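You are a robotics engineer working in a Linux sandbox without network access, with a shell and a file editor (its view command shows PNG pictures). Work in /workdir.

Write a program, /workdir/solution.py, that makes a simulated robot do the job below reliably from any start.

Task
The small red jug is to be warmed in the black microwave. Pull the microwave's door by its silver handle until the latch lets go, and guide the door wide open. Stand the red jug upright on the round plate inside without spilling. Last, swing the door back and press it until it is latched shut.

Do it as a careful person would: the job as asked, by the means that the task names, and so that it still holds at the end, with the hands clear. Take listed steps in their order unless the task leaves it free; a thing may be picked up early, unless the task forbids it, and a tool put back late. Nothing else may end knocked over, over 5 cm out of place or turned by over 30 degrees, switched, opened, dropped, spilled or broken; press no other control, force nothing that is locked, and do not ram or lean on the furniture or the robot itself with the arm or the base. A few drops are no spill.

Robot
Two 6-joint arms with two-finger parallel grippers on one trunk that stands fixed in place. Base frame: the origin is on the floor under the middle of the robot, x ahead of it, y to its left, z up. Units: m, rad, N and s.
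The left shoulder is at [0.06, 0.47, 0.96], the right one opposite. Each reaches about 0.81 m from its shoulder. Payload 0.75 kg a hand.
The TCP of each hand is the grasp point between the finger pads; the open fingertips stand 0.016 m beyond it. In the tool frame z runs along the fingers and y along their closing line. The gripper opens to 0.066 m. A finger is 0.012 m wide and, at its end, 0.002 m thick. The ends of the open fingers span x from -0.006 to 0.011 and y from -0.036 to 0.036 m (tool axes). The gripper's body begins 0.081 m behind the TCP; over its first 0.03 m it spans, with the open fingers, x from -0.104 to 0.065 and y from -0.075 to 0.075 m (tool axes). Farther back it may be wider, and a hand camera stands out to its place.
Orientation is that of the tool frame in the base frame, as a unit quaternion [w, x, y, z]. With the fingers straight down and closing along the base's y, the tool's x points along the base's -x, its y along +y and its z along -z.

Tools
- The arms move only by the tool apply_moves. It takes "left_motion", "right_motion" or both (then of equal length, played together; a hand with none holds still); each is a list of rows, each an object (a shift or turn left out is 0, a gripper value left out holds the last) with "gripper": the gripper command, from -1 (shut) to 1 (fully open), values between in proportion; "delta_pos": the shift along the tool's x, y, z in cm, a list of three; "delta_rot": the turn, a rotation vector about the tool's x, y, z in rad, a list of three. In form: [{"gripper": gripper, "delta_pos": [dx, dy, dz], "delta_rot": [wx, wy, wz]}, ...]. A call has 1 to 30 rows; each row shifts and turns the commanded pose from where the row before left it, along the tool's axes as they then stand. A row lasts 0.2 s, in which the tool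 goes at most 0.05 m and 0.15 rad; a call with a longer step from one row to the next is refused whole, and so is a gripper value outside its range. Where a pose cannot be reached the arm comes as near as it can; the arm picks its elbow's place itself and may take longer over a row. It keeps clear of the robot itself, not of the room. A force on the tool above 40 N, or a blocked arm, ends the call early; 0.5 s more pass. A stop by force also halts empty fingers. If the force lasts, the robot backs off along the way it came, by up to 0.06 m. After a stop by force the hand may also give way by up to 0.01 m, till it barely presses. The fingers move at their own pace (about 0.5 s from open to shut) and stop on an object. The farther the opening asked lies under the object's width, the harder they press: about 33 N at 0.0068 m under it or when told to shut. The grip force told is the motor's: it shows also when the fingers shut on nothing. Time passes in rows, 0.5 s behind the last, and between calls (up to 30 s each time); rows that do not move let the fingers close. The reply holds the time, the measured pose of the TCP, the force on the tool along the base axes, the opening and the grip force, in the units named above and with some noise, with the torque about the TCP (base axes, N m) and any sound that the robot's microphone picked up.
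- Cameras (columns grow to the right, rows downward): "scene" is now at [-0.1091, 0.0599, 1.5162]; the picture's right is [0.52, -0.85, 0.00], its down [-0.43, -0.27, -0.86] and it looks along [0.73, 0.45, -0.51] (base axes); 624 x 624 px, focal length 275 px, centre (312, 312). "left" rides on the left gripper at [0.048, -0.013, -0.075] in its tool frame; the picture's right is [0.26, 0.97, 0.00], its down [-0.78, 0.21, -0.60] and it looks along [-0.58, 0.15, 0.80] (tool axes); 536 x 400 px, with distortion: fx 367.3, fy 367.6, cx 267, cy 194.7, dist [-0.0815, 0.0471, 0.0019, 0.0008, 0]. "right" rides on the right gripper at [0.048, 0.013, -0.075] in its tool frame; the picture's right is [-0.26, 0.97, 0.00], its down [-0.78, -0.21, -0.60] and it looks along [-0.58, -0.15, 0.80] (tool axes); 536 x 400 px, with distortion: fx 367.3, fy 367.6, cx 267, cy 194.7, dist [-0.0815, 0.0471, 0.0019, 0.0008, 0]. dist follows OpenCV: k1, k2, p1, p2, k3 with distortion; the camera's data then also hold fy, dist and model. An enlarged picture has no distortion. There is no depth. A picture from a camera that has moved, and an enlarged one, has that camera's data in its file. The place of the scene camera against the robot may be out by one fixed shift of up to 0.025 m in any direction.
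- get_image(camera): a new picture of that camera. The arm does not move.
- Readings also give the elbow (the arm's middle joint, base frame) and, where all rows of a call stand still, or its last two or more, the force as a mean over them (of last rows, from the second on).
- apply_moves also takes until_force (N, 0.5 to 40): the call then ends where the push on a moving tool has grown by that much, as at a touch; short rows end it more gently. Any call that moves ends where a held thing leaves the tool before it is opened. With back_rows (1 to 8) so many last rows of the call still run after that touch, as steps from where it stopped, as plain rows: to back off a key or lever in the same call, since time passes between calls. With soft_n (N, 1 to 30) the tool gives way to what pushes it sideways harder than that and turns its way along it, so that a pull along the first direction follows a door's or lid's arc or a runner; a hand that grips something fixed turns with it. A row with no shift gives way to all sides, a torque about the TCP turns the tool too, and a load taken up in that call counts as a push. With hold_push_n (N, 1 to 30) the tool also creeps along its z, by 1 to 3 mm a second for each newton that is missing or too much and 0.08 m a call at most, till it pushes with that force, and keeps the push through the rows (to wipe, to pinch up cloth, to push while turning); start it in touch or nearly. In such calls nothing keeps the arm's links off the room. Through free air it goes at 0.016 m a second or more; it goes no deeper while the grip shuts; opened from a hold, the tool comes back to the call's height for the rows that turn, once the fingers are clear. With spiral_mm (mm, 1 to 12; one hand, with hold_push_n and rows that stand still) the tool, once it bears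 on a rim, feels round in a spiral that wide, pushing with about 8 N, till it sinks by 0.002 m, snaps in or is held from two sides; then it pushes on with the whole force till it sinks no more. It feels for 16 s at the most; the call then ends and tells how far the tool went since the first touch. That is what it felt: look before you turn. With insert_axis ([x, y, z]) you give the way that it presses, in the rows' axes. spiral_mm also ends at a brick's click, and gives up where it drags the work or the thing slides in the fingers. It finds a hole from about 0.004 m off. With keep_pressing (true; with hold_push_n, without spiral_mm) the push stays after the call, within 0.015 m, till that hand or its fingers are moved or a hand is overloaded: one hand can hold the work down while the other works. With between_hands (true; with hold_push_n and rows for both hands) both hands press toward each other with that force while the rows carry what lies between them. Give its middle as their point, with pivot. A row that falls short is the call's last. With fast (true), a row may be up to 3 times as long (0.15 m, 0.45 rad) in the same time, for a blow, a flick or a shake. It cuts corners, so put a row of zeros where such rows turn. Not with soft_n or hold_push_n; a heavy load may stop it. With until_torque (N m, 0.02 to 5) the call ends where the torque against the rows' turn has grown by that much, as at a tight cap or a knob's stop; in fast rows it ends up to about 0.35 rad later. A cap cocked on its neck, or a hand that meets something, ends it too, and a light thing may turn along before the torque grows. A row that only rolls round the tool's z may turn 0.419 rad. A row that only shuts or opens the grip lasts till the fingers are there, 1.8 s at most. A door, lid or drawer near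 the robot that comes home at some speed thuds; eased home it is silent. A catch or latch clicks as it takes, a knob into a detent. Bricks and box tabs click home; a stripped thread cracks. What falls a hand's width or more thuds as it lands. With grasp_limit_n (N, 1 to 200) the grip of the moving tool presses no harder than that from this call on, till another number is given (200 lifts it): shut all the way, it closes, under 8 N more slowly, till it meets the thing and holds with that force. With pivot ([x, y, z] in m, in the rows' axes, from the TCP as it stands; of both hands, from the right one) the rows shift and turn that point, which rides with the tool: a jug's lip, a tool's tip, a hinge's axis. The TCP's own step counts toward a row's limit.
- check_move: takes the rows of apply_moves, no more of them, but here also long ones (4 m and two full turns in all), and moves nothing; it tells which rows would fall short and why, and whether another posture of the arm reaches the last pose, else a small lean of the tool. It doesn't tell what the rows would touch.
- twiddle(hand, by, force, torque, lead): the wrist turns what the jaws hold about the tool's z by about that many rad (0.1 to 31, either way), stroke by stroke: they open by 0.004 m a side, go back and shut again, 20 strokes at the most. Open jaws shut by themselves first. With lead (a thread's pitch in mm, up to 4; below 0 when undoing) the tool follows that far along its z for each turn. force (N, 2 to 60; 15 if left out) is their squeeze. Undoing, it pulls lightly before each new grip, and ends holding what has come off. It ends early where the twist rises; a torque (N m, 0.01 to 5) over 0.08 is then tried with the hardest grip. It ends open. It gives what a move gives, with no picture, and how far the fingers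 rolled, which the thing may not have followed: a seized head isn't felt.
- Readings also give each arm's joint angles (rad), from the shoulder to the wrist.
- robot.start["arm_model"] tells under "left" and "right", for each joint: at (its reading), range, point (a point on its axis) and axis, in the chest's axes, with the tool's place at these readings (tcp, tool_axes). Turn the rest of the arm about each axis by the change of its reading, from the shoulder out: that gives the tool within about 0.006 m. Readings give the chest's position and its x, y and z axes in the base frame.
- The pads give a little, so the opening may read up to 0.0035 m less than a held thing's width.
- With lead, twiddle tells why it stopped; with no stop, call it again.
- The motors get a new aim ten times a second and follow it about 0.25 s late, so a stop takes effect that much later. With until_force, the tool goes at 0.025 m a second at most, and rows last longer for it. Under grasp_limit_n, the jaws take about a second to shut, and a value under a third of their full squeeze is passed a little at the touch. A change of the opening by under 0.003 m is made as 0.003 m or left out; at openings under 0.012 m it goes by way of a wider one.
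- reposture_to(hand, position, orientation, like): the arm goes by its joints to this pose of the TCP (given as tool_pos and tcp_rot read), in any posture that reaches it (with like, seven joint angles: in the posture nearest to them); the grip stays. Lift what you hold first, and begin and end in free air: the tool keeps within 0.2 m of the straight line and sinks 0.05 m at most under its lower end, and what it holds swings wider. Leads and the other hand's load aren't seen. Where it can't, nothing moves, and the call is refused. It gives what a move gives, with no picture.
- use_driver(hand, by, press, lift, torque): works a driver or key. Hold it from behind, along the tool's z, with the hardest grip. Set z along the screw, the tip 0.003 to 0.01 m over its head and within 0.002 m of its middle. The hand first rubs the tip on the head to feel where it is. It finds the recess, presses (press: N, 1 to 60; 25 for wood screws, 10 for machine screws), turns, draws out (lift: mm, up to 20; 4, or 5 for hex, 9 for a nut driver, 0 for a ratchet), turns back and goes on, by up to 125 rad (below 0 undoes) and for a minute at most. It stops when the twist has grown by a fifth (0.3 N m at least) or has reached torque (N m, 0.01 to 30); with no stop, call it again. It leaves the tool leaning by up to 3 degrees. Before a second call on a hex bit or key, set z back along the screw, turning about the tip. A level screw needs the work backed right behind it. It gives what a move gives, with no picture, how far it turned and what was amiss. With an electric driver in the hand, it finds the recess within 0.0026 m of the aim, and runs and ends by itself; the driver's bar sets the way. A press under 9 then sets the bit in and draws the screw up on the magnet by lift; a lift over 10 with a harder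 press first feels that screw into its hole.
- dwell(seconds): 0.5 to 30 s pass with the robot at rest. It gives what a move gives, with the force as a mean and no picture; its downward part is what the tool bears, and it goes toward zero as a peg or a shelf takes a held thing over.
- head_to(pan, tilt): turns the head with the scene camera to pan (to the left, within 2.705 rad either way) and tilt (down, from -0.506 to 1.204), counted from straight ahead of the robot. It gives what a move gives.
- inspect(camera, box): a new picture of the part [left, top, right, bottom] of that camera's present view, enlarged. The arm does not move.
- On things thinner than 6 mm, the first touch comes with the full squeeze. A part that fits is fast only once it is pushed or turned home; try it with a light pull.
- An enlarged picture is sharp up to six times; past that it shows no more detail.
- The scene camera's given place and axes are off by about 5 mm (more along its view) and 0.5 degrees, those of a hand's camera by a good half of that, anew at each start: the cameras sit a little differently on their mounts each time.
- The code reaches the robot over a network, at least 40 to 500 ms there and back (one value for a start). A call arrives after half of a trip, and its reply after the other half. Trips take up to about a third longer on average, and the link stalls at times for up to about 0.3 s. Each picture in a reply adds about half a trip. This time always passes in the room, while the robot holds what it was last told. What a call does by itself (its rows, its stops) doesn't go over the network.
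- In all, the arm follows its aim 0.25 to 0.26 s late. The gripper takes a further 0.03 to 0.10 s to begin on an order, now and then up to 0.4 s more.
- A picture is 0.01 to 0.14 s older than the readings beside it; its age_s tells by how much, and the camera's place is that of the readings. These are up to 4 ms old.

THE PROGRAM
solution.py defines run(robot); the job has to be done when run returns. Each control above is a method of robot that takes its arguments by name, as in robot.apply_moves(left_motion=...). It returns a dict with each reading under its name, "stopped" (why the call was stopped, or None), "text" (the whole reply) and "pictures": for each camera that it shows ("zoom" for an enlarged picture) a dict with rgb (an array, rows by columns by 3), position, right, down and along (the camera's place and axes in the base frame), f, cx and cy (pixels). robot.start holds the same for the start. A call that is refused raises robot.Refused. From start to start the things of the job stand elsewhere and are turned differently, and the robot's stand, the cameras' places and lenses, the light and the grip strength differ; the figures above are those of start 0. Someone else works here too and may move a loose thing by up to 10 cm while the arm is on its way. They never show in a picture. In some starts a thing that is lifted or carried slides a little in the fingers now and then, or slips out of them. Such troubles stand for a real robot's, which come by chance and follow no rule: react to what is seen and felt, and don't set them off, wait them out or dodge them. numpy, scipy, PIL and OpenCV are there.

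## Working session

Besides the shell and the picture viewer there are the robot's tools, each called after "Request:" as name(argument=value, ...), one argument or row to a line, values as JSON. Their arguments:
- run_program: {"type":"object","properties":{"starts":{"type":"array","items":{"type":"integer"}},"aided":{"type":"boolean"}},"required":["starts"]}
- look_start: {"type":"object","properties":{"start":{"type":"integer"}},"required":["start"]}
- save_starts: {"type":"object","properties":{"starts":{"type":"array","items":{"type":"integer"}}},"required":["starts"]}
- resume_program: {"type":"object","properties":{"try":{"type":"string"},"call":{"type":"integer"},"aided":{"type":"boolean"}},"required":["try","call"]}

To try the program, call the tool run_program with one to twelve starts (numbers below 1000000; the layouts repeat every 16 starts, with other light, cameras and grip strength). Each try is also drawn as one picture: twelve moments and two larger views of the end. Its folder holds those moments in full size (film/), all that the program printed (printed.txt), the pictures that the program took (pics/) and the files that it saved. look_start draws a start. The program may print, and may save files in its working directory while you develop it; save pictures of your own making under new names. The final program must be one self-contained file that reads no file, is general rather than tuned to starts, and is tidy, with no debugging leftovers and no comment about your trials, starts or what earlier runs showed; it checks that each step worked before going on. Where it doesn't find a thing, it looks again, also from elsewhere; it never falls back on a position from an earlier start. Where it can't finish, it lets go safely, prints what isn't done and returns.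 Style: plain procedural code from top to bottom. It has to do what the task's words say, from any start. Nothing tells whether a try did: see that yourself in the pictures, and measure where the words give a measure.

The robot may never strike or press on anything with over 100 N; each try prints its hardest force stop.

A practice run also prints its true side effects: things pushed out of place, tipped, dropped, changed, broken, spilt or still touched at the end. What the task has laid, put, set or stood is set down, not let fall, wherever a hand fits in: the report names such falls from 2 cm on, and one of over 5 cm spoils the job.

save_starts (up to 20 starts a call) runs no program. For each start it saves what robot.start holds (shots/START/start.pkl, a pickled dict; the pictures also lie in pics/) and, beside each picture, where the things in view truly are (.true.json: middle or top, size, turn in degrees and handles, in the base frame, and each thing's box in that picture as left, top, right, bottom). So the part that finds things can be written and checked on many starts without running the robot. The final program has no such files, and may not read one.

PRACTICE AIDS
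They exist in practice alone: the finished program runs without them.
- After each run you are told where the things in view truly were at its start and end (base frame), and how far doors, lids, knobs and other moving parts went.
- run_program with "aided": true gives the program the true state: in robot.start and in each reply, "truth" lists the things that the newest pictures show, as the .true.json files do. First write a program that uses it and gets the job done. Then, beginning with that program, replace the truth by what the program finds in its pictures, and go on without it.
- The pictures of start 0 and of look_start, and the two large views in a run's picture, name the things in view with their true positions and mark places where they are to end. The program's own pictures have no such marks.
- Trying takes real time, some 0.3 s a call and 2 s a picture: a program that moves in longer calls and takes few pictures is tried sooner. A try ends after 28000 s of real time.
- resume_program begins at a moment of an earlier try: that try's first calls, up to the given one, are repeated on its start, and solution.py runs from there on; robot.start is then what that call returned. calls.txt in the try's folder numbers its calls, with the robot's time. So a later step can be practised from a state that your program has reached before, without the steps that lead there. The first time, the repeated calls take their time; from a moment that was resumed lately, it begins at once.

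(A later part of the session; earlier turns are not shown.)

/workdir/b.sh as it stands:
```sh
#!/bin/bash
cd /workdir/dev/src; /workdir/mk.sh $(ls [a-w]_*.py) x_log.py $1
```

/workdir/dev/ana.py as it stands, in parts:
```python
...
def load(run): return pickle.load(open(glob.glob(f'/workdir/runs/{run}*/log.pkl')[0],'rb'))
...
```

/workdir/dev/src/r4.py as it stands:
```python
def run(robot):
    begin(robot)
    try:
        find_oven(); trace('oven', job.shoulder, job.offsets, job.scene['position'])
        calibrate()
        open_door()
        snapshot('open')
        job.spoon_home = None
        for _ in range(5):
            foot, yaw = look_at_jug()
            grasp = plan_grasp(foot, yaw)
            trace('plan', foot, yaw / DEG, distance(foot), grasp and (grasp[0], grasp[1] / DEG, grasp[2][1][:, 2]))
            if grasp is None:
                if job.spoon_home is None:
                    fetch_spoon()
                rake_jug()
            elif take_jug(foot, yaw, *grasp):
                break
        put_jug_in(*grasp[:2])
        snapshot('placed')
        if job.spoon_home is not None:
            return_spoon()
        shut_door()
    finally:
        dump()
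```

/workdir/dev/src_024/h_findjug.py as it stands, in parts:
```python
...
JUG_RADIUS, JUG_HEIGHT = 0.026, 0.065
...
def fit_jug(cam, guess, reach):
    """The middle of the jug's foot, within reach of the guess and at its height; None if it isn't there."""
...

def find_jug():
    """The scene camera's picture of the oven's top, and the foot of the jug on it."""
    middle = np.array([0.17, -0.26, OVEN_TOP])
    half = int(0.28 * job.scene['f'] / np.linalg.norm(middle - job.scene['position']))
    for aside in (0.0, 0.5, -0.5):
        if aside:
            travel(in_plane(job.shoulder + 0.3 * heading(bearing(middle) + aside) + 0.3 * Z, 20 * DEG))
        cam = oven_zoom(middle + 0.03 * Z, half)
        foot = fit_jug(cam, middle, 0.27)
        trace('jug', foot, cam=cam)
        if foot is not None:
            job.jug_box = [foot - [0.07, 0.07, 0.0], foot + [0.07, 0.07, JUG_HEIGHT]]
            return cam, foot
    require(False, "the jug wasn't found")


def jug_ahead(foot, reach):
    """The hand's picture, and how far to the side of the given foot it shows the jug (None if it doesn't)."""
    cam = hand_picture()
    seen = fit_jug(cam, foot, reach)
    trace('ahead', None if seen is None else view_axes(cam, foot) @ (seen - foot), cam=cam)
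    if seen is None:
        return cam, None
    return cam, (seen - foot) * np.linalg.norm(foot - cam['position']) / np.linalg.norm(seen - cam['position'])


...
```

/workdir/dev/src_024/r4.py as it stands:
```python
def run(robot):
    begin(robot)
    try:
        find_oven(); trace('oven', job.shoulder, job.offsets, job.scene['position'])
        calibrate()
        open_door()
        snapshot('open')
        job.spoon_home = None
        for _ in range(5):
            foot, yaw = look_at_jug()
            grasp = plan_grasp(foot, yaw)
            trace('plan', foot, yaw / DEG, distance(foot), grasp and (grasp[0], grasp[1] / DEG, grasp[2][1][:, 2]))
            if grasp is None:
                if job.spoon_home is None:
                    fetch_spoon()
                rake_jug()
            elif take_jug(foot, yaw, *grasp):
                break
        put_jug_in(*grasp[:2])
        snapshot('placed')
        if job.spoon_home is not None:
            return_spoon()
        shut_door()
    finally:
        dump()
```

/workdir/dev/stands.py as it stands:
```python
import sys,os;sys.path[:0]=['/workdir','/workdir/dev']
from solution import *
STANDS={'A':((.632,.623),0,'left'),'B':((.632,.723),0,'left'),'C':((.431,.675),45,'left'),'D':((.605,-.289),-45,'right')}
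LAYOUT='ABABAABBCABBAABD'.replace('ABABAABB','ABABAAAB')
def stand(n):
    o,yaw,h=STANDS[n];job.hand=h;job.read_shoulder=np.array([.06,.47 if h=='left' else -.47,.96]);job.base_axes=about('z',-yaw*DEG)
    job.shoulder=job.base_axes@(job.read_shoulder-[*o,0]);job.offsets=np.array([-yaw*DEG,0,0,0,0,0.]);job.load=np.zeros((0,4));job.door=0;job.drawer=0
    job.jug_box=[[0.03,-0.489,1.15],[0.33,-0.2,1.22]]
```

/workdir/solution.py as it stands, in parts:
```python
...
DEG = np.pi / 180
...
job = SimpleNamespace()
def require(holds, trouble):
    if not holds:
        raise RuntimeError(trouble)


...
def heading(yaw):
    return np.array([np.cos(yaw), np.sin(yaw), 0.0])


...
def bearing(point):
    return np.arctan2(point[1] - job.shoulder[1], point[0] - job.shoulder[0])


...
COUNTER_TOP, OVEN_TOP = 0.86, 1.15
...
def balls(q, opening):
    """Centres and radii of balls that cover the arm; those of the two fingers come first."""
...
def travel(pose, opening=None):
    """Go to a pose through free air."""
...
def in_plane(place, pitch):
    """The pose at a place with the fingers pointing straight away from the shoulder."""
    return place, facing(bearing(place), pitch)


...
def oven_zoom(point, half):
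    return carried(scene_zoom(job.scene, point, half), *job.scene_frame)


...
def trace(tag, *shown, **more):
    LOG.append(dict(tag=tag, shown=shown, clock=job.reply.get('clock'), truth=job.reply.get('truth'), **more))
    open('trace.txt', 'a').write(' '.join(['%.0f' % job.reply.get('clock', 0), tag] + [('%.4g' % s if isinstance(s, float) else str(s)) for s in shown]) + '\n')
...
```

```bash
cd /workdir; cat mk.sh; ls runs | tail -8; ls -la --time-style=full-iso runs/024_start17 | head -20; cat runs/024_start17/trace.txt | cut -c1-220 | head -150; nproc
```

```text
#!/bin/bash
cd /workdir/dev/src && cat "$@" > /workdir/solution.py && python3 -m py_compile /workdir/solution.py
020_start24
021_start16
021_start17
022_start16
022_start17
023_start16
024_start16
024_start17
total 34416
drwxr-xr-x  4 agent agent     4096 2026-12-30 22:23:34.092255552 +0000 .
drwxr-xr-x 46 agent agent     4096 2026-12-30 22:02:58.304210385 +0000 ..
-rw-r--r--  1 agent agent     5062 1970-01-01 00:00:00.000000000 +0000 calls.txt
drwxr-xr-x  2 agent agent     4096 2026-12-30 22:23:34.012255549 +0000 film
-rw-r--r--  1 agent agent  1208713 1970-01-01 00:00:00.000000000 +0000 film.png
-rw-r--r--  1 agent agent 33898751 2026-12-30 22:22:38.628253525 +0000 log.pkl
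drwxr-xr-x  2 agent agent     4096 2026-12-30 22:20:39.345200462 +0000 pics
-rw-r--r--  1 agent agent        0 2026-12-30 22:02:58.727235810 +0000 printed.txt
-rw-r--r--  1 agent agent    57589 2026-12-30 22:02:58.310602925 +0000 solution.py
-rw-r--r--  1 agent agent     2717 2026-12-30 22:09:13.039886529 +0000 state_armed.pkl
-rw-r--r--  1 agent agent     2620 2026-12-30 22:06:48.892795021 +0000 state_drawer.pkl
-rw-r--r--  1 agent agent     2476 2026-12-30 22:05:16.180708397 +0000 state_open.pkl
-rw-r--r--  1 agent agent     2588 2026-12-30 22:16:43.237298245 +0000 state_placed.pkl
-rw-r--r--  1 agent agent     2620 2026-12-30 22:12:53.780232149 +0000 state_raked.pkl
-rw-r--r--  1 agent agent     2588 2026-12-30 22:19:13.281445582 +0000 state_returned.pkl
-rw-r--r--  1 agent agent     2620 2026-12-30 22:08:31.304059447 +0000 state_staged.pkl
-rw-r--r--  1 agent agent     8550 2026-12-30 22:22:21.700706091 +0000 trace.txt
12 oven [-0.585  -0.2424  0.96  ] [-0.0146  0.      0.      0.      0.      0.    ] [-0.7701 -0.6332  1.5146]
17 view [-0.23, -0.43, 1.02] ['clock', 'time', 'keys', 'logo'] 0.8923
20 view [-0.28, -0.36, 1.04] ['clock', 'time', 'keys', 'logo'] 0.2581
24 view [-0.16, -0.18, 1.08] ['clock', 'time', 'logo'] 0.2155
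29 view [-0.14, -0.54, 0.97] ['clock', 'time', 'keys', 'logo'] 0.05707
33 view [-0.2, -0.54, 1.21] ['clock', 'time', 'keys', 'logo'] 0.1041
38 view [-0.16, -0.35, 1.04] ['clock', 'time', 'keys'] 0.04419
43 settle 1 3.917 [[-0.5, 0.0, 0.0, 0.35, -0.36, 0.0], [0.0, -0.59, 0.19, 0.0, 0.0, -0.45]]
43 tips 2
43 calibrated 8.971 [ 0.5342  0.0589  0.2183  1.2925 -2.241  -1.3837] [-0.5786 -0.2541  0.9602] [ 0.0003  0.0018 -0.0023  0.0038  0.0035 -0.0002] [ 0.4 -0.1  0.1 -0.1  0.4 -0.1 -0.5 -0.3  0.4  0.4 -0.1 -0.   0.2  0.1  0.
  0.1  0.4  0.6 -1.5 -0.9  0.4 -0.8  0.1  0.1  0.5 -0.6  0.8  0.7 -0. ]
43 swing [92. 45. 20. 40.]
48 settle 0 3.328 [[-0.5, 0.0, 0.0, 0.35, -0.36, 0.0], [0.0, -0.59, 0.19, 0.0, 0.0, -0.45]]
49 settle 1 1.618 [[-0.5, 0.0, 0.0, 0.49, -0.36, 0.0], [-0.03, -0.03, -0.48, 0.0, -0.03, -0.1]]
53 settle 2 0.8187 [[-0.12, -0.24, 0.0, 0.27, -0.36, -0.21], [-0.03, -0.46, 0.06, 0.41, 0.09, -0.15]]
55 handle 0 0.0116 [0.0003 0.0007 0.0003]
59 pulled 10.04 0.0117  [15.4, -6.5, 2.6]
68 swung 92.07 0.0117  [-4.0, -15.1, -0.3] [-0.0006  0.0001  0.0004]
73 snapshot open
73 jug [ 0.2103 -0.3482  1.15  ]
84 settle 1 2.862 [[-0.02, -0.4, 0.0, -0.13, -0.36, -0.21], [-0.03, -0.46, -0.48, 0.41, 0.19, 0.27]]
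84 jug [ 0.2103 -0.3482  1.15  ]
84 ahead [-0.007   0.0004  0.    ]
84 plan [ 0.2103 -0.3482  1.15  ] 339 0.7944 None
84 pull 0.4965763 [0.1073 0.6681]
93 settle 0 2.782 [[-0.02, -0.4, 0.0, -0.13, -0.36, -0.21], [-0.03, -0.46, -0.48, 0.41, 0.19, 0.27]]
99 settle 3 0.9726 [[-0.03, -0.32, -0.15, -0.27, -0.61, -0.32], [0.14, -0.63, 0.12, 0.31, -0.19, 0.31]]
101 settle 0 1.02 [[-0.03, -0.32, -0.15, -0.27, -0.61, -0.32], [0.14, -0.63, 0.12, 0.31, -0.19, 0.31]]
102 on pull 0.007 [ 0.001  -0.0013 -0.0005]
108 slid 0.235 0.2234 0.0075 [ 0.0116 -0.0011  0.0028] [17.7, -5.9, -20.3] 
109 slid 0.245 0.2328 0.0075 [ 0.0022 -0.001   0.0031] [18.4, -5.2, -19.7] 
116 pull 0.38812762 [-0.8983  0.4655]
121 settle 0 1.957 [[-0.03, -0.32, -0.15, -0.27, -0.61, -0.32], [0.14, -0.63, 0.12, 0.31, -0.19, 0.31]]
121 spoon 0.6576609 [-0.2321 -0.2514  0.695 ] 1.5
121 snapshot drawer
124 settle 0 2.542 [[-0.03, -0.32, -0.15, -0.27, -0.61, -0.32], [0.14, -0.63, 0.12, 0.31, -0.19, 0.31]]
132 settle 4 1.92 [[-0.25, -0.24, -0.3, 0.08, -0.3, -0.14], [-0.13, -0.33, -0.36, 0.31, 0.25, -0.13]]
134 down 3 [-0.2081 -0.7408  2.2069] [-9.4, 0.8, 7.5]
135 down 0 [ 0.3996 -0.703   0.8128] [-10.9, 0.2, 10.0]
136 down -3 [ 1.3847 -0.6756  0.6352] [-14.0, 0.6, 17.4]
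138 spoon gripped 0.009
152 carried 0.009
157 settle 1 1.352 [[0.04, -0.11, -0.3, -0.09, 0.21, 0.36], [-0.13, -0.33, -0.8, 0.15, 0.25, -0.13]]
159 down 6 [-1.2281  0.7184  5.4541] [3.7, -1.3, 5.3]
160 down 3 [-1.0451  1.015   2.1555] [3.8, -2.0, 5.6]
162 down -8.674e-16 [-0.76    0.803   0.5729] [5.6, -3.7, 10.4]
163 down -3 [0.2239 0.3942 0.7133] [9.9, -4.6, 16.4]
168 snapshot staged
171 settle 1 2.154 [[0.04, -0.11, -0.3, -0.13, 0.36, 0.36], [0.02, -0.31, -0.32, 0.15, 0.25, 0.19]]
171 spoon 0.8157358 [-0.1162 -0.4824  0.86  ] -22
176 settle 1 2.345 [[0.04, -0.11, 0.35, -0.13, 0.36, -0.13], [0.34, -0.9, -0.32, 0.35, -0.44, 0.19]]
182 settle 2 0.8252 [[0.21, -0.34, -0.1, 0.49, -0.12, -0.25], [0.34, -0.61, -0.22, 0.35, -0.36, -0.09]]
182 behind [ 0.0007 -0.0001 -0.0005]
184 spoon gripped 0.0114
190 raised 0.0114 (array([-0.2448, -0.4299,  0.9238]), array([[-0.2561,  0.3688,  0.8935],
       [ 0.0965,  0.9295, -0.356 ],
       [-0.9618, -0.0049, -0.2737]]))
190 snapshot armed
190 jug [ 0.2103 -0.3482  1.15  ]
190 stroke 0.7944 0.8004 0.67 1 17.79 0.01951
200 settle 0 3.818 [[0.21, -0.34, -0.1, 0.49, -0.12, -0.25], [0.34, -0.61, -0.22, 0.35, -0.36, -0.09]]
200 jug [ 0.2605 -0.3313  1.15  ]
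200 jug [ 0.2093 -0.3484  1.15  ]
200 stroke 0.7935 0.7995 0.67 1 17.67 0.01948
205 settle 2 3.115 [[-0.08, -0.44, -0.5, -0.19, -0.26, -0.45], [-0.05, -0.26, -0.63, 0.54, 0.06, 0.26]]
205 jug [ 0.2661 -0.3293  1.15  ]
205 jug [ 0.2461 -0.3364  1.15  ]
205 stroke 0.8288 0.8071 0.68 1 20.34 0.05319
208 settle 0 1.891 [[-0.08, -0.44, -0.5, -0.19, -0.26, -0.45], [-0.05, -0.26, -0.63, 0.54, 0.06, 0.26]]
208 jug [ 0.2427 -0.3374  1.15  ]
218 settle 4 3.041 [[0.05, -0.44, -1.19, -0.25, -0.09, -0.18], [0.31, 0.04, -1.31, 0.01, 0.31, 0.24]]
218 lane (array([ 0.103 , -0.4006,  1.195 ]), array([[-0.3893,  0.208 ,  0.8973],
       [ 0.0831,  0.9781, -0.1907],
       [-0.9174,  0.0003, -0.3981]]))
230 sweep (array([ 0.0658, -0.2253,  1.1827]), array([[-0.4112, -0.04  ,  0.9107],
       [-0.0159,  0.9992,  0.0367],
       [-0.9114,  0.0006, -0.4115]]))
236 swept (array([-0.0194, -0.1306,  1.1851]), array([[-0.4024, -0.2161,  0.8896],
       [-0.0897,  0.9764,  0.1966],
       [-0.9111, -0.0007, -0.4123]]))
243 jug [ 0.0726 -0.0829  1.15  ]
250 settle 1 3.817 [[0.05, -0.85, -0.5, -0.25, -0.09, 0.34], [0.31, 0.04, -1.31, -0.15, -0.31, 0.24]]
260 settle 4 4.28 [[-0.07, -0.58, 0.05, 0.04, -0.32, -0.35], [0.26, -0.64, -0.63, 0.54, -0.55, -0.09]]
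262 laid 0.0111 [ 0.0032 -0.0018  0.0054]
268 snapshot raked
268 jug [ 0.075  -0.0814  1.15  ]
275 settle 1 1.471 [[-0.08, -0.58, 0.05, 0.28, -0.52, -0.35], [0.26, -0.55, 0.06, 0.54, -0.55, -0.16]]
275 jug [ 0.0739 -0.0821  1.15  ]
275 ahead [-0.007 -0.001  0.   ]
275 plan [ 0.0739 -0.0821  1.15  ] 342 0.6748 (0.04, 21.0, array([ 0.9027,  0.238 , -0.3584]))
278 settle 0 1.714 [[-0.08, -0.58, 0.05, 0.28, -0.52, -0.35], [0.26, -0.55, 0.06, 0.54, -0.55, -0.16]]
278 ahead [0.0482 0.0066 0.    ]
286 settle 4 1.308 [[-0.29, -0.44, -0.55, -0.05, -0.19, -0.01], [-0.04, -0.3, -0.28, 0.27, -0.34, 0.14]]
289 settle 0 1.107 [[-0.29, -0.44, -0.55, -0.05, -0.19, -0.01], [-0.04, -0.3, -0.28, 0.27, -0.34, 0.14]]
289 at jug [ 0.0002 -0.001   0.0004]
292 gripped 0.0478 [ 0.0007 -0.001   0.0007]
295 lifted 0.0478 [-0.0061 -0.0031  0.0095]
295 carry [ 0.194 -0.195  0.912] [-0.075 -0.195  0.968]
308 settle 0 2.84 [[-0.29, -0.44, -0.55, -0.05, -0.19, -0.01], [-0.04, -0.3, -0.28, 0.27, -0.34, 0.14]]
308 mouth 0.0478 [ 0.002  -0.0019  0.0006]
318 inside 0.0478 [-0.0006 -0.0034 -0.0032]
321 down 9 [-0.5109 -3.8184  6.0379] [-9.1, -0.4, 2.4]
322 down 6 [-0.1579 -3.7668  5.7366] [3.8, 1.2, 3.8]
324 down 3 [ 0.0833 -4.0249  0.4296] [-19.4, -1.5, 2.5]
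325 down 2.602e-15 [ 0.5346 -3.9713  0.3473] [-14.9, -0.2, 4.2]
326 down -3 [ 1.2092 -3.8013  0.5598] [3.4, 0.9, 5.4]
330 released [ 0.0018 -0.006   0.0031]
334 ahead [-0.0121 -0.0085  0.    ]
338 snapshot placed
342 settle 0 3.606 [[-0.29, -0.44, -0.55, -0.05, -0.19, -0.01], [-0.04, -0.3, -0.28, 0.27, -0.34, 0.14]]
342 spoon 0.8110828 [-0.1181 -0.4876  0.86  ] -19
351 settle 4 9.214 [[0.17, -0.59, 0.67, -0.15, -0.68, -0.12], [0.08, -0.76, -0.28, 0.3, -0.58, 0.34]]
355 down 3 [1.0571 1.6723 1.0146] [-18.0, 9.1, 0.6]
356 down 0 [1.0641 1.6805 0.9985] [-8.9, 4.4, 4.6]
357 down -3 [1.157  1.6725 0.9144] [-2.3, 0.7, 11.3]
359 spoon gripped 0.0092
383 settle 4 1.445 [[0.26, -0.63, 0.31, -0.06, -0.25, 0.28], [0.42, -0.85, 0.51, 0.45, -0.27, 0.34]]
386 down 6 [ 0.4078 -0.2305  6.5624] [-6.5, -0.7, 6.7]
387 down 3 [ 0.3987 -0.2682  2.7712] [-6.3, -0.3, 6.6]
388 down -8.674e-16 [ 0.4808 -0.346   0.7858] [-8.2, 0.0, 9.7]
390 down -3 [ 1.8857 -0.526   0.7156] [-12.4, 0.0, 15.7]
396 snapshot returned
396 pull 0.39630476 [-0.712   0.0538]
401 settle 0 1.757 [[0.26, -0.63, 0.31, -0.06, -0.25, 0.28], [0.42, -0.85, 0.51, 0.45, -0.27, 0.34]]
404 settle 1 1.472 [[0.16, -0.52, 0.21, -0.06, -0.25, -0.4], [0.42, -0.85, 0.08, 0.7, 0.06, 0.34]]
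408 settle 1 1.001 [[0.16, -0.96, 0.21, 0.45, -0.25, -0.4], [0.41, -0.85, 0.24, 0.7, 0.32, -0.04]]
409 on pull 0.007 [ 0.0003 -0.0012 -0.    ]
414 slid -0.004 -0.0003494 0.0063 [ 0.0003 -0.001  -0.0032] [-17.5, 0.2, 12.6] 
422 pull 0.4784948 [8.417  3.4594]
434 settle 0 3.467 [[0.16, -0.96, 0.21, 0.45, -0.25, -0.4], [0.41, -0.85, 0.24, 0.7, 0.32, -0.04]]
438 settle 3 2.219 [[0.16, 0.03, -0.48, 0.45, 0.84, -0.5], [-0.05, -0.85, -1.14, -0.08, 0.32, -0.22]]
442 settle 1 1.157 [[0.16, 0.03, -1.17, -0.24, 0.84, -0.54], [0.0, -0.17, -1.14, -0.08, 0.79, -0.22]]
444 handle 92.07 0.0116 [ 0.0002  0.0001 -0.0016]
456 press 0 0.3852 0.0116 heard: click [-30.2, 9.2, -0.2]
2
```

```bash
cd /workdir; ls runs/024_start17/pics | wc -l; ls runs/024_start17/pics | head; head -30 runs/024_start17/calls.txt; cat dev/show.py; ls dev; cat dev/mock.py | head -80; cat dev/t19.py; df -h /workdir | tail -1; free -g
```

```text
98
000_left.json
000_left.png
000_right.json
000_right.png
000_scene.json
000_scene.png
005_scene.json
005_scene.png
006_zoom.json
006_zoom.png
1 3.6 s apply_moves
2 7.4 s apply_moves
3 8.8 s head_to
4 9.5 s get_image
5 10.2 s inspect
6 11.8 s reposture_to
7 16.9 s apply_moves
8 17.5 s get_image
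9 19.9 s apply_moves
10 20.4 s get_image
11 23.5 s apply_moves
12 24.0 s get_image
13 28.9 s apply_moves
14 29.3 s get_image
15 33.0 s apply_moves
16 33.5 s get_image
17 38.5 s apply_moves
18 39.0 s get_image
19 42.0 s apply_moves
20 43.1 s apply_moves
21 43.7 s get_image
22 47.8 s apply_moves
23 49.0 s apply_moves
24 50.9 s apply_moves
25 52.2 s apply_moves
26 53.3 s apply_moves
27 54.7 s apply_moves
28 59.2 s apply_moves
29 66.2 s apply_moves
30 67.9 s apply_moves
# show.py RUN cols size tag[,tag..] [from:to] -> m.png
import sys,pickle,cv2,numpy as np
L=[]
for r in sys.argv[1].split(','): L+=pickle.load(open(f'/workdir/runs/{r}/log.pkl','rb'))
cols,size=int(sys.argv[2]),int(sys.argv[3]);tags=sys.argv[4].split(',')
P=[l for l in L if l['tag'] in tags and 'cam' in l]
if len(sys.argv)>5: P=P[slice(*[int(x) if x else None for x in sys.argv[5].split(':')])]
T=[]
for l in P:
    im=l['cam']['rgb'];t=np.zeros((size,size,3),np.uint8);h=int(size*im.shape[0]/im.shape[1]);t[:h]=cv2.resize(im,(size,h),interpolation=cv2.INTER_AREA)
    cv2.putText(t,'%s %.0f'%(l['tag'],l['clock']),(4,16),0,.5,(255,255,0),1);T.append(t)
while len(T)%cols: T.append(T[0]*0)
cv2.imwrite('/workdir/m.png',np.vstack([np.hstack(T[k:k+cols]) for k in range(0,len(T),cols)])[...,::-1])
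ana.py
e1.py
e2.py
e3.py
e4.py
e5.py
e6.py
e7.py
e8.py
jugdata.py
jugs.pkl
lib.py
lib2.py
lib3.py
marks.py
mock.py
obs.pkl
show.py
src
src_024
stands.py
t1.py
t10.py
t11.py
t12.py
t13.py
t14.py
t15.py
t16.py
t17.py
t18.py
t19.py
t2.py
t3.py
t4.py
t5.py
t6.py
t7.py
t8.py
t9.py
vis.py
import numpy as np,pickle
from scipy.spatial.transform import Rotation
class Mock:
    def __init__(s,sol,start=0,watch=None):
        s.sol=sol;s.start=pickle.load(open(f'/workdir/shots/{start}/start.pkl','rb'));s.start['truth']=[1];s.watch=watch;s.q={};s.pose={};s.w={'left':.066,'right':.066};s.t=0;s.calls=0
        for h in('left','right'):
            m=-1 if h=='left' else 1
            s.q[h]=np.delete(s.start[h+'_joint angles'],2)*[m,1,1,m,1,m];w,x,y,z=s.start[h+'_tcp_rot']
            s.pose[h]=(np.array(s.start[h+'_tool_pos']),Rotation.from_quat([x,y,z,w]).as_matrix())
    def reply(s):
        r={'stopped':None,'text':'','pictures':{'zoom':None},'clock':s.t}
        for h in s.q:
            m=-1 if h=='left' else 1;x,y,z,w=Rotation.from_matrix(s.pose[h][1]).as_quat()
            r.update({h+'_joint angles':np.insert(s.q[h]*[m,1,1,m,1,m],2,0),h+'_tool_pos':s.pose[h][0],h+'_tcp_rot':[w,x,y,z],h+'_width':s.w[h],h+'_ft_force':[0,0,0]})
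        return r
    def apply_moves(s,**k):
        h='left' if 'left_motion' in k else 'right';rows=k[h+'_motion'];assert 1<=len(rows)<=30;s.calls+=1;s.t+=.8
        for r in rows:
            d=np.array(r.get('delta_pos',[0,0,0]))/100;t=np.array(r.get('delta_rot',[0,0,0]));assert np.linalg.norm(d)<=.05 and np.linalg.norm(t)<=.15,r
            p,M=s.pose[h];s.pose[h]=(p+M@d,M@Rotation.from_rotvec(t).as_matrix());s.t+=.2
            if 'gripper' in r: assert -1<=r['gripper']<=1.0;s.w[h]=(r['gripper']+1)*.033
            s.q[h]=s.sol.joints_for(s.pose[h],s.q[h],np.array([.06,.47 if h=='left' else -.47,.96]),True)
            if s.watch: s.watch(s,h)
        return s.reply()
    def inspect(s,**k): return s.reply()
# offline dry run of the spoon path with an ideal robot; prints clearances along all paths
from stands import *
import solution as S, mock, pickle, time
np.set_printoptions(precision=3,suppress=True,linewidth=200)
n=sys.argv[1];stand(n)
job.robot=mock.Mock(S);job.heard=''
job.q=solve(in_plane(job.shoulder+.4*heading(-.3)+.3*Z,30*DEG));job.robot.q[job.hand]=job.q-job.offsets;job.robot.pose[job.hand]=pose_of(job.q-job.offsets,job.read_shoulder);job.reply=job.robot.reply();start_afresh()
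job.door=92*DEG
S.trace=lambda tag,*a,**k:print('  ',tag,*[x for x in a if isinstance(x,(int,float))]) if tag in('stroke',) else None
S.record=S.snapshot=lambda *a:None
S.friction_lead=lambda q:0
S.hand_picture=lambda:None;S.oven_zoom=lambda *a:None
S.find_pull=lambda:np.array([-0.084,-0.233,0.745])
S.find_outline=lambda cam,o,c,*a:(1,c+([0,.02,0] if c[2]<.8 else 0),0)
S.touch_down=lambda pose,a:S.glide(pose)
S.width=lambda:0.01
foot=[np.array([float(sys.argv[2]),float(sys.argv[3]),1.15])]
def fj():
    job.jug_box=[foot[0]-[.07,.07,0],foot[0]+[.07,.07,.065]];return None,foot[0]
S.find_jug=fj;S.handle_scores=lambda c,f,y:np.cos(y-1)
old=S.follow
import inspect
def follow(path,pace=.03,opening=None,**k):
    st=[f for f in inspect.stack()[1:] if f.function not in('glide','travel')][0]
    d=job.drawer;job.drawer=-1 if pose_of(path[-1])[0][2]<.84 or pose_of(path[0])[0][2]<.84 else d
    c=[clearance(q,.02) for q in path];job.drawer=d;P=np.array(path)
    print('%-12s %d n=%3d clear %.3f (%.2f) wrist %5.2f..%5.2f roll max %.2f elbow %.2f..%.2f end'%(st.function,st.lineno,len(path),min(c),np.argmin(c)/len(c),P[:,4].min(),P[:,4].max(),abs(P[:,3]).max(),P[:,2].min(),P[:,2].max()),pose_of(path[-1])[0])
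    if st.function=='rake_jug' and 'way_back' in st.code_context[0]: foot[0]=np.array([.09,-.2,1.15])
    return old(path,pace,opening,**k)
S.follow=follow
S.fetch_spoon();S.rake_jug();S.return_spoon();print(job.robot.t,job.robot.calls)
/dev/vda        252G  2.2G   79G   3% /
               total        used        free      shared  buff/cache   available
Mem:               3           0           3           0           0           3
Swap:              0           0           0
```

```bash
cd /workdir/dev/src; python3 - <<'E'
import re
p='h_findjug.py';s=open(p).read()
old=s[s.index('def find_jug():'):s.index('def jug_ahead')]
new='''def in_sight(foot):
    """Whether the arm keeps out of the scene camera's view of a jug that stands there."""
    centres, radii = balls(job.q, 0.066)
    ray, offsets = foot + 0.03 * Z - job.scene['position'], centres - job.scene['position']
    share = offsets @ ray / (ray @ ray)
    return np.all(np.linalg.norm(offsets - np.outer(share, ray), axis=1) > radii + 0.045 * share)


def find_jug():
    """The scene camera's picture of the oven's top, and the foot of the jug on it."""
    middle = np.array([0.17, -0.26, OVEN_TOP])
    half = int(0.28 * job.scene['f'] / np.linalg.norm(middle - job.scene['position']))
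    outward = 1 if job.hand == 'left' else -1
    for aside in (0.0, 0.3, 0.7, -0.7):
        if aside:
            travel(in_plane(job.shoulder + 0.3 * heading(bearing(middle) + outward * aside) + 0.32 * Z, 24 * DEG))
        cam = oven_zoom(middle + 0.03 * Z, half)
        foot = fit_jug(cam, middle, 0.27)
        trace('jug', foot, foot is not None and in_sight(foot), cam=cam)
        if foot is not None and in_sight(foot):
            job.jug_box = [foot - [0.07, 0.07, 0.0], foot + [0.07, 0.07, JUG_HEIGHT]]
            return cam, foot
    require(False, "the jug wasn't found")


'''
s=s.replace(old,new)
open(p,'w').write(s)
E
cd /workdir; cat dev/stands.py; cat > dev/t20.py <<'E'
# in_sight on logged finds
from stands import *
import solution as S, pickle, sys
np.set_printoptions(precision=3,suppress=True,linewidth=200)
for r in sys.argv[1:]:
    L=pickle.load(open(f'/workdir/runs/{r}/log.pkl','rb'))
    st=pickle.load(open(f'/workdir/runs/{r}/state_open.pkl','rb'));vars(job).update(st)
    q=None
    for l in L:
        if l['tag']=='move': q=l['qm']
        if l['tag']=='jug' and l['shown'][0] is not None:
            job.q=q+job.offsets;foot=l['shown'][0]
            centres, radii = balls(job.q, 0.066)
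            ray, offsets = foot + 0.03 * Z - job.scene['position'], centres - job.scene['position']
            share = offsets @ ray / (ray @ ray)
            print(r,round(l['clock']),foot,((np.linalg.norm(offsets - np.outer(share, ray), axis=1)-radii)/share).min().round(3))
E
./b.sh r4.py; cd dev; PYTHONPATH=$PYTHONPATH:/workdir python3 t20.py 024_start16 024_start17; python3 show.py 024_start16,024_start17 5 380 jug
```

```text
import sys,os;sys.path[:0]=['/workdir','/workdir/dev']
from solution import *
STANDS={'A':((.632,.623),0,'left'),'B':((.632,.723),0,'left'),'C':((.431,.675),45,'left'),'D':((.605,-.289),-45,'right')}
LAYOUT='ABABAABBCABBAABD'.replace('ABABAABB','ABABAAAB')
def stand(n):
    o,yaw,h=STANDS[n];job.hand=h;job.read_shoulder=np.array([.06,.47 if h=='left' else -.47,.96]);job.base_axes=about('z',-yaw*DEG)
    job.shoulder=job.base_axes@(job.read_shoulder-[*o,0]);job.offsets=np.array([-yaw*DEG,0,0,0,0,0.]);job.load=np.zeros((0,4));job.door=0;job.drawer=0
    job.jug_box=[[0.03,-0.489,1.15],[0.33,-0.2,1.22]]
024_start16 106 [ 0.161 -0.453  1.15 ] 1.069
024_start16 116 [ 0.161 -0.453  1.15 ] 0.065
024_start16 213 [ 0.161 -0.453  1.15 ] 0.505
024_start16 218 [ 0.161 -0.454  1.15 ] 0.106
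024_start16 248 [ 0.083 -0.193  1.15 ] 0.018
024_start16 268 [ 0.084 -0.192  1.15 ] 0.343
024_start16 274 [ 0.084 -0.192  1.15 ] 0.032
024_start17 73 [ 0.21  -0.348  1.15 ] 0.92
024_start17 84 [ 0.21  -0.348  1.15 ] 0.044
024_start17 190 [ 0.21  -0.348  1.15 ] 0.511
024_start17 200 [ 0.261 -0.331  1.15 ] 0.079
024_start17 200 [ 0.209 -0.348  1.15 ] 0.067
024_start17 205 [ 0.266 -0.329  1.15 ] 0.075
024_start17 205 [ 0.246 -0.336  1.15 ] 0.071
024_start17 208 [ 0.243 -0.337  1.15 ] 0.055
024_start17 243 [ 0.073 -0.083  1.15 ] 0.014
024_start17 268 [ 0.075 -0.081  1.15 ] 0.235
024_start17 275 [ 0.074 -0.082  1.15 ] 0.009
```

View /workdir/m.png

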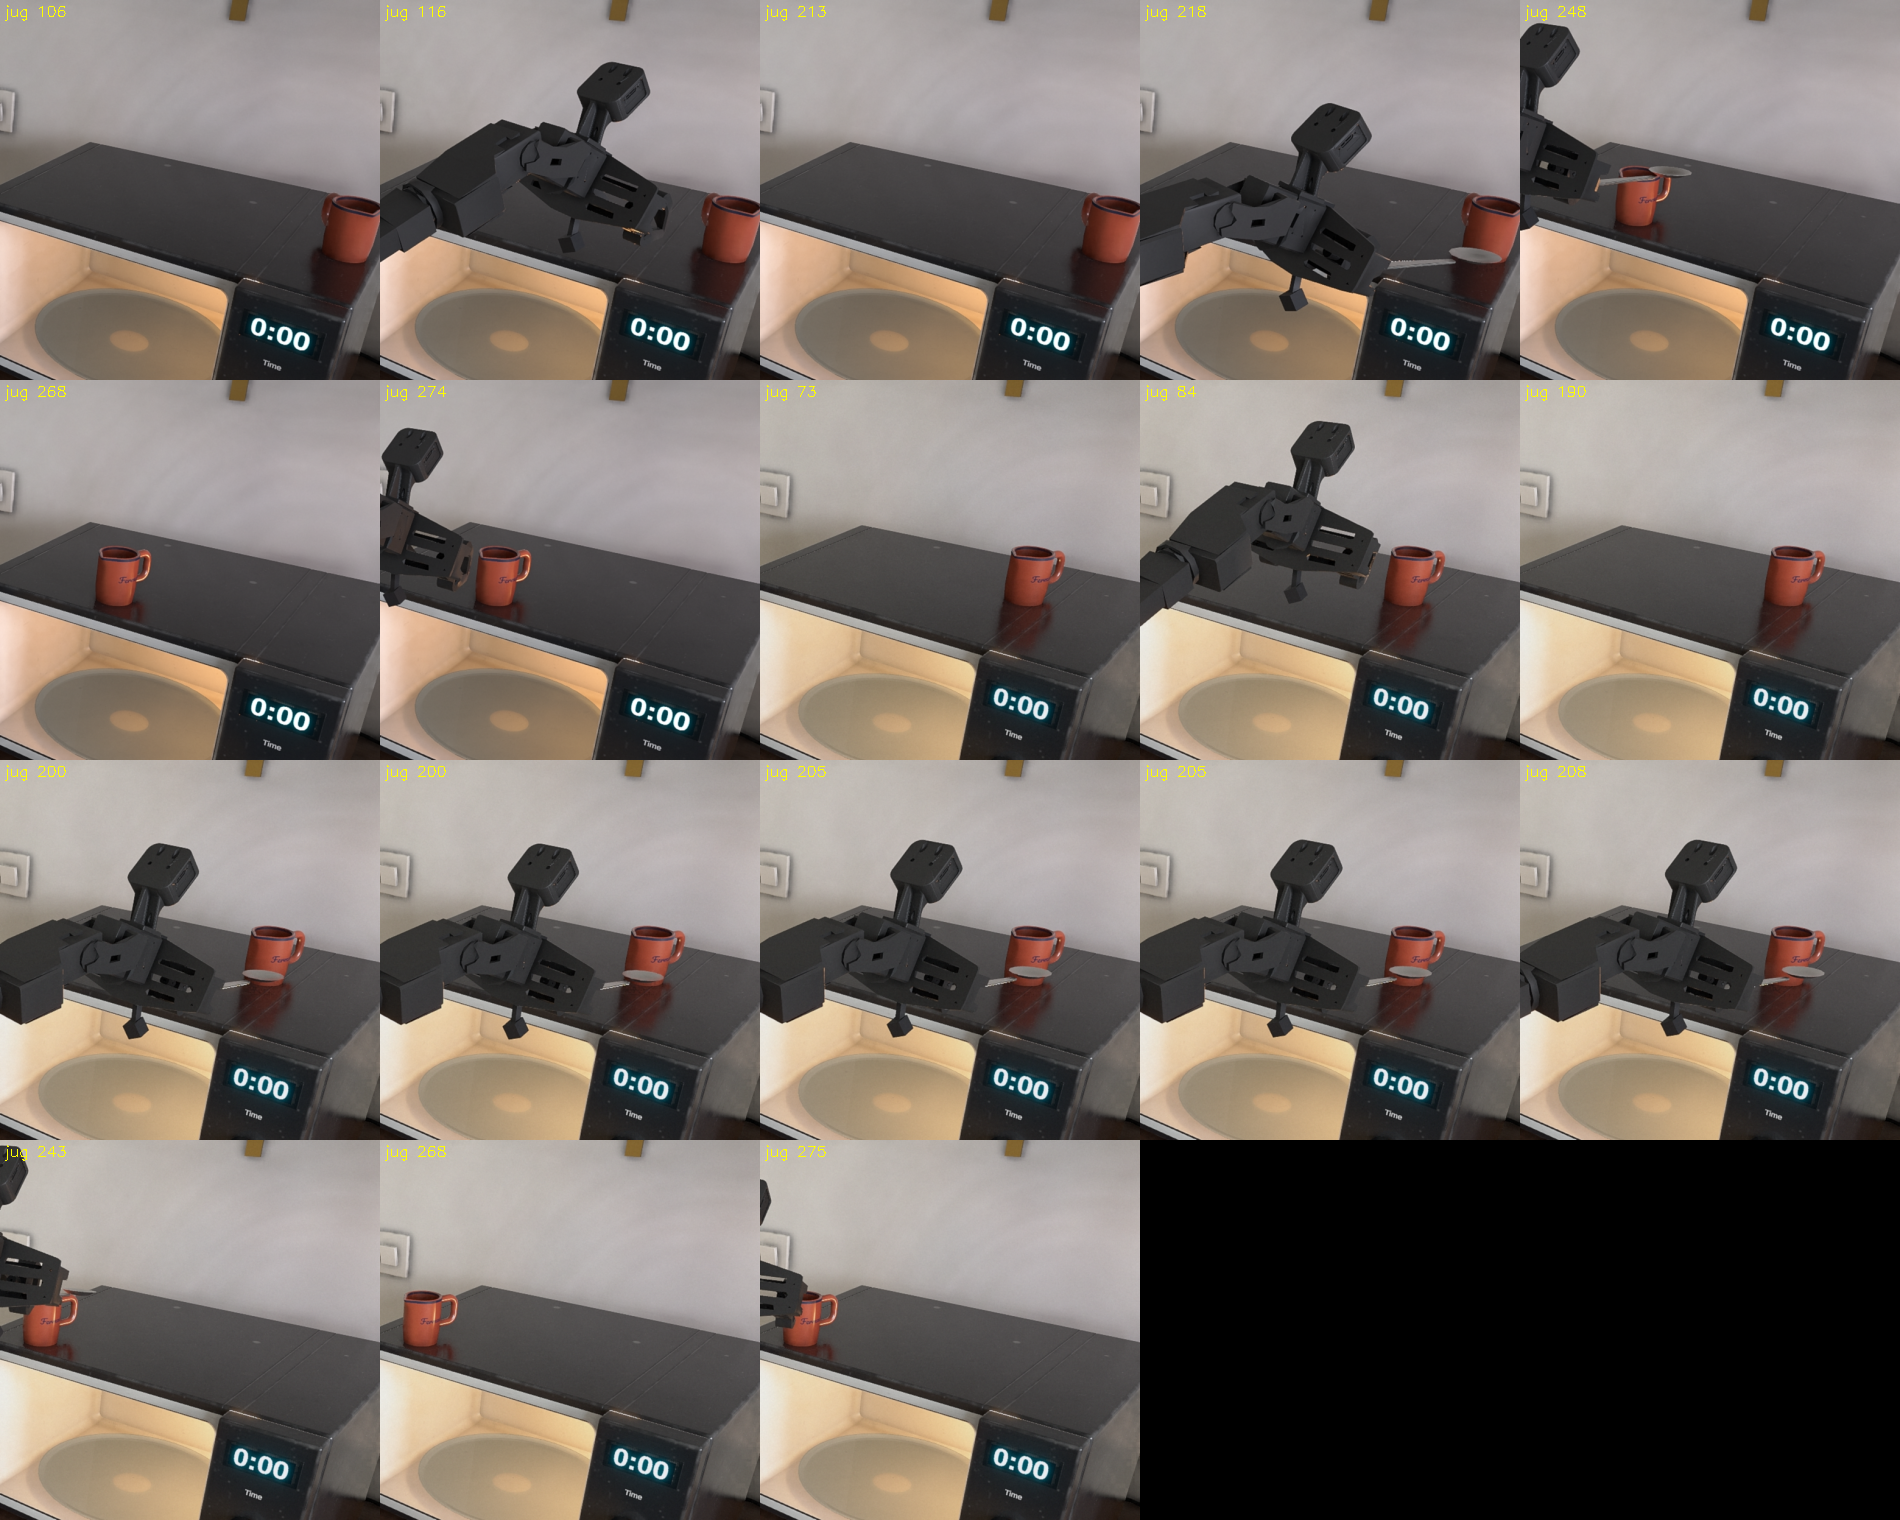

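```bash
cd /workdir/dev; python3 - <<'E'
import sys,pickle,cv2,numpy as np
sys.path.insert(0,'/workdir')
from solution import *
T=[]
for r in ('024_start16','024_start17','019_start31'):
    try: L=pickle.load(open(f'/workdir/runs/{r}/log.pkl','rb'))
    except Exception as e: print(e);continue
    for l in L:
        if l['tag'] in('ahead','at jug','lifted','inside') and 'cam' in l:
            im=l['cam']['rgb'].copy();cv2.putText(im,'%s %.0f %s'%(l['tag'],l['clock'],np.round(l['shown'][0],3) if l['shown'] and l['shown'][0] is not None else ''),(4,16),0,.5,(255,255,0),1);T.append(cv2.resize(im,(402,300)))
while len(T)%5:T.append(T[0]*0)
cv2.imwrite('/workdir/m.png',np.vstack([np.hstack(T[k:k+5]) for k in range(0,len(T),5)])[...,::-1])
E
```

```text
(no output)
```

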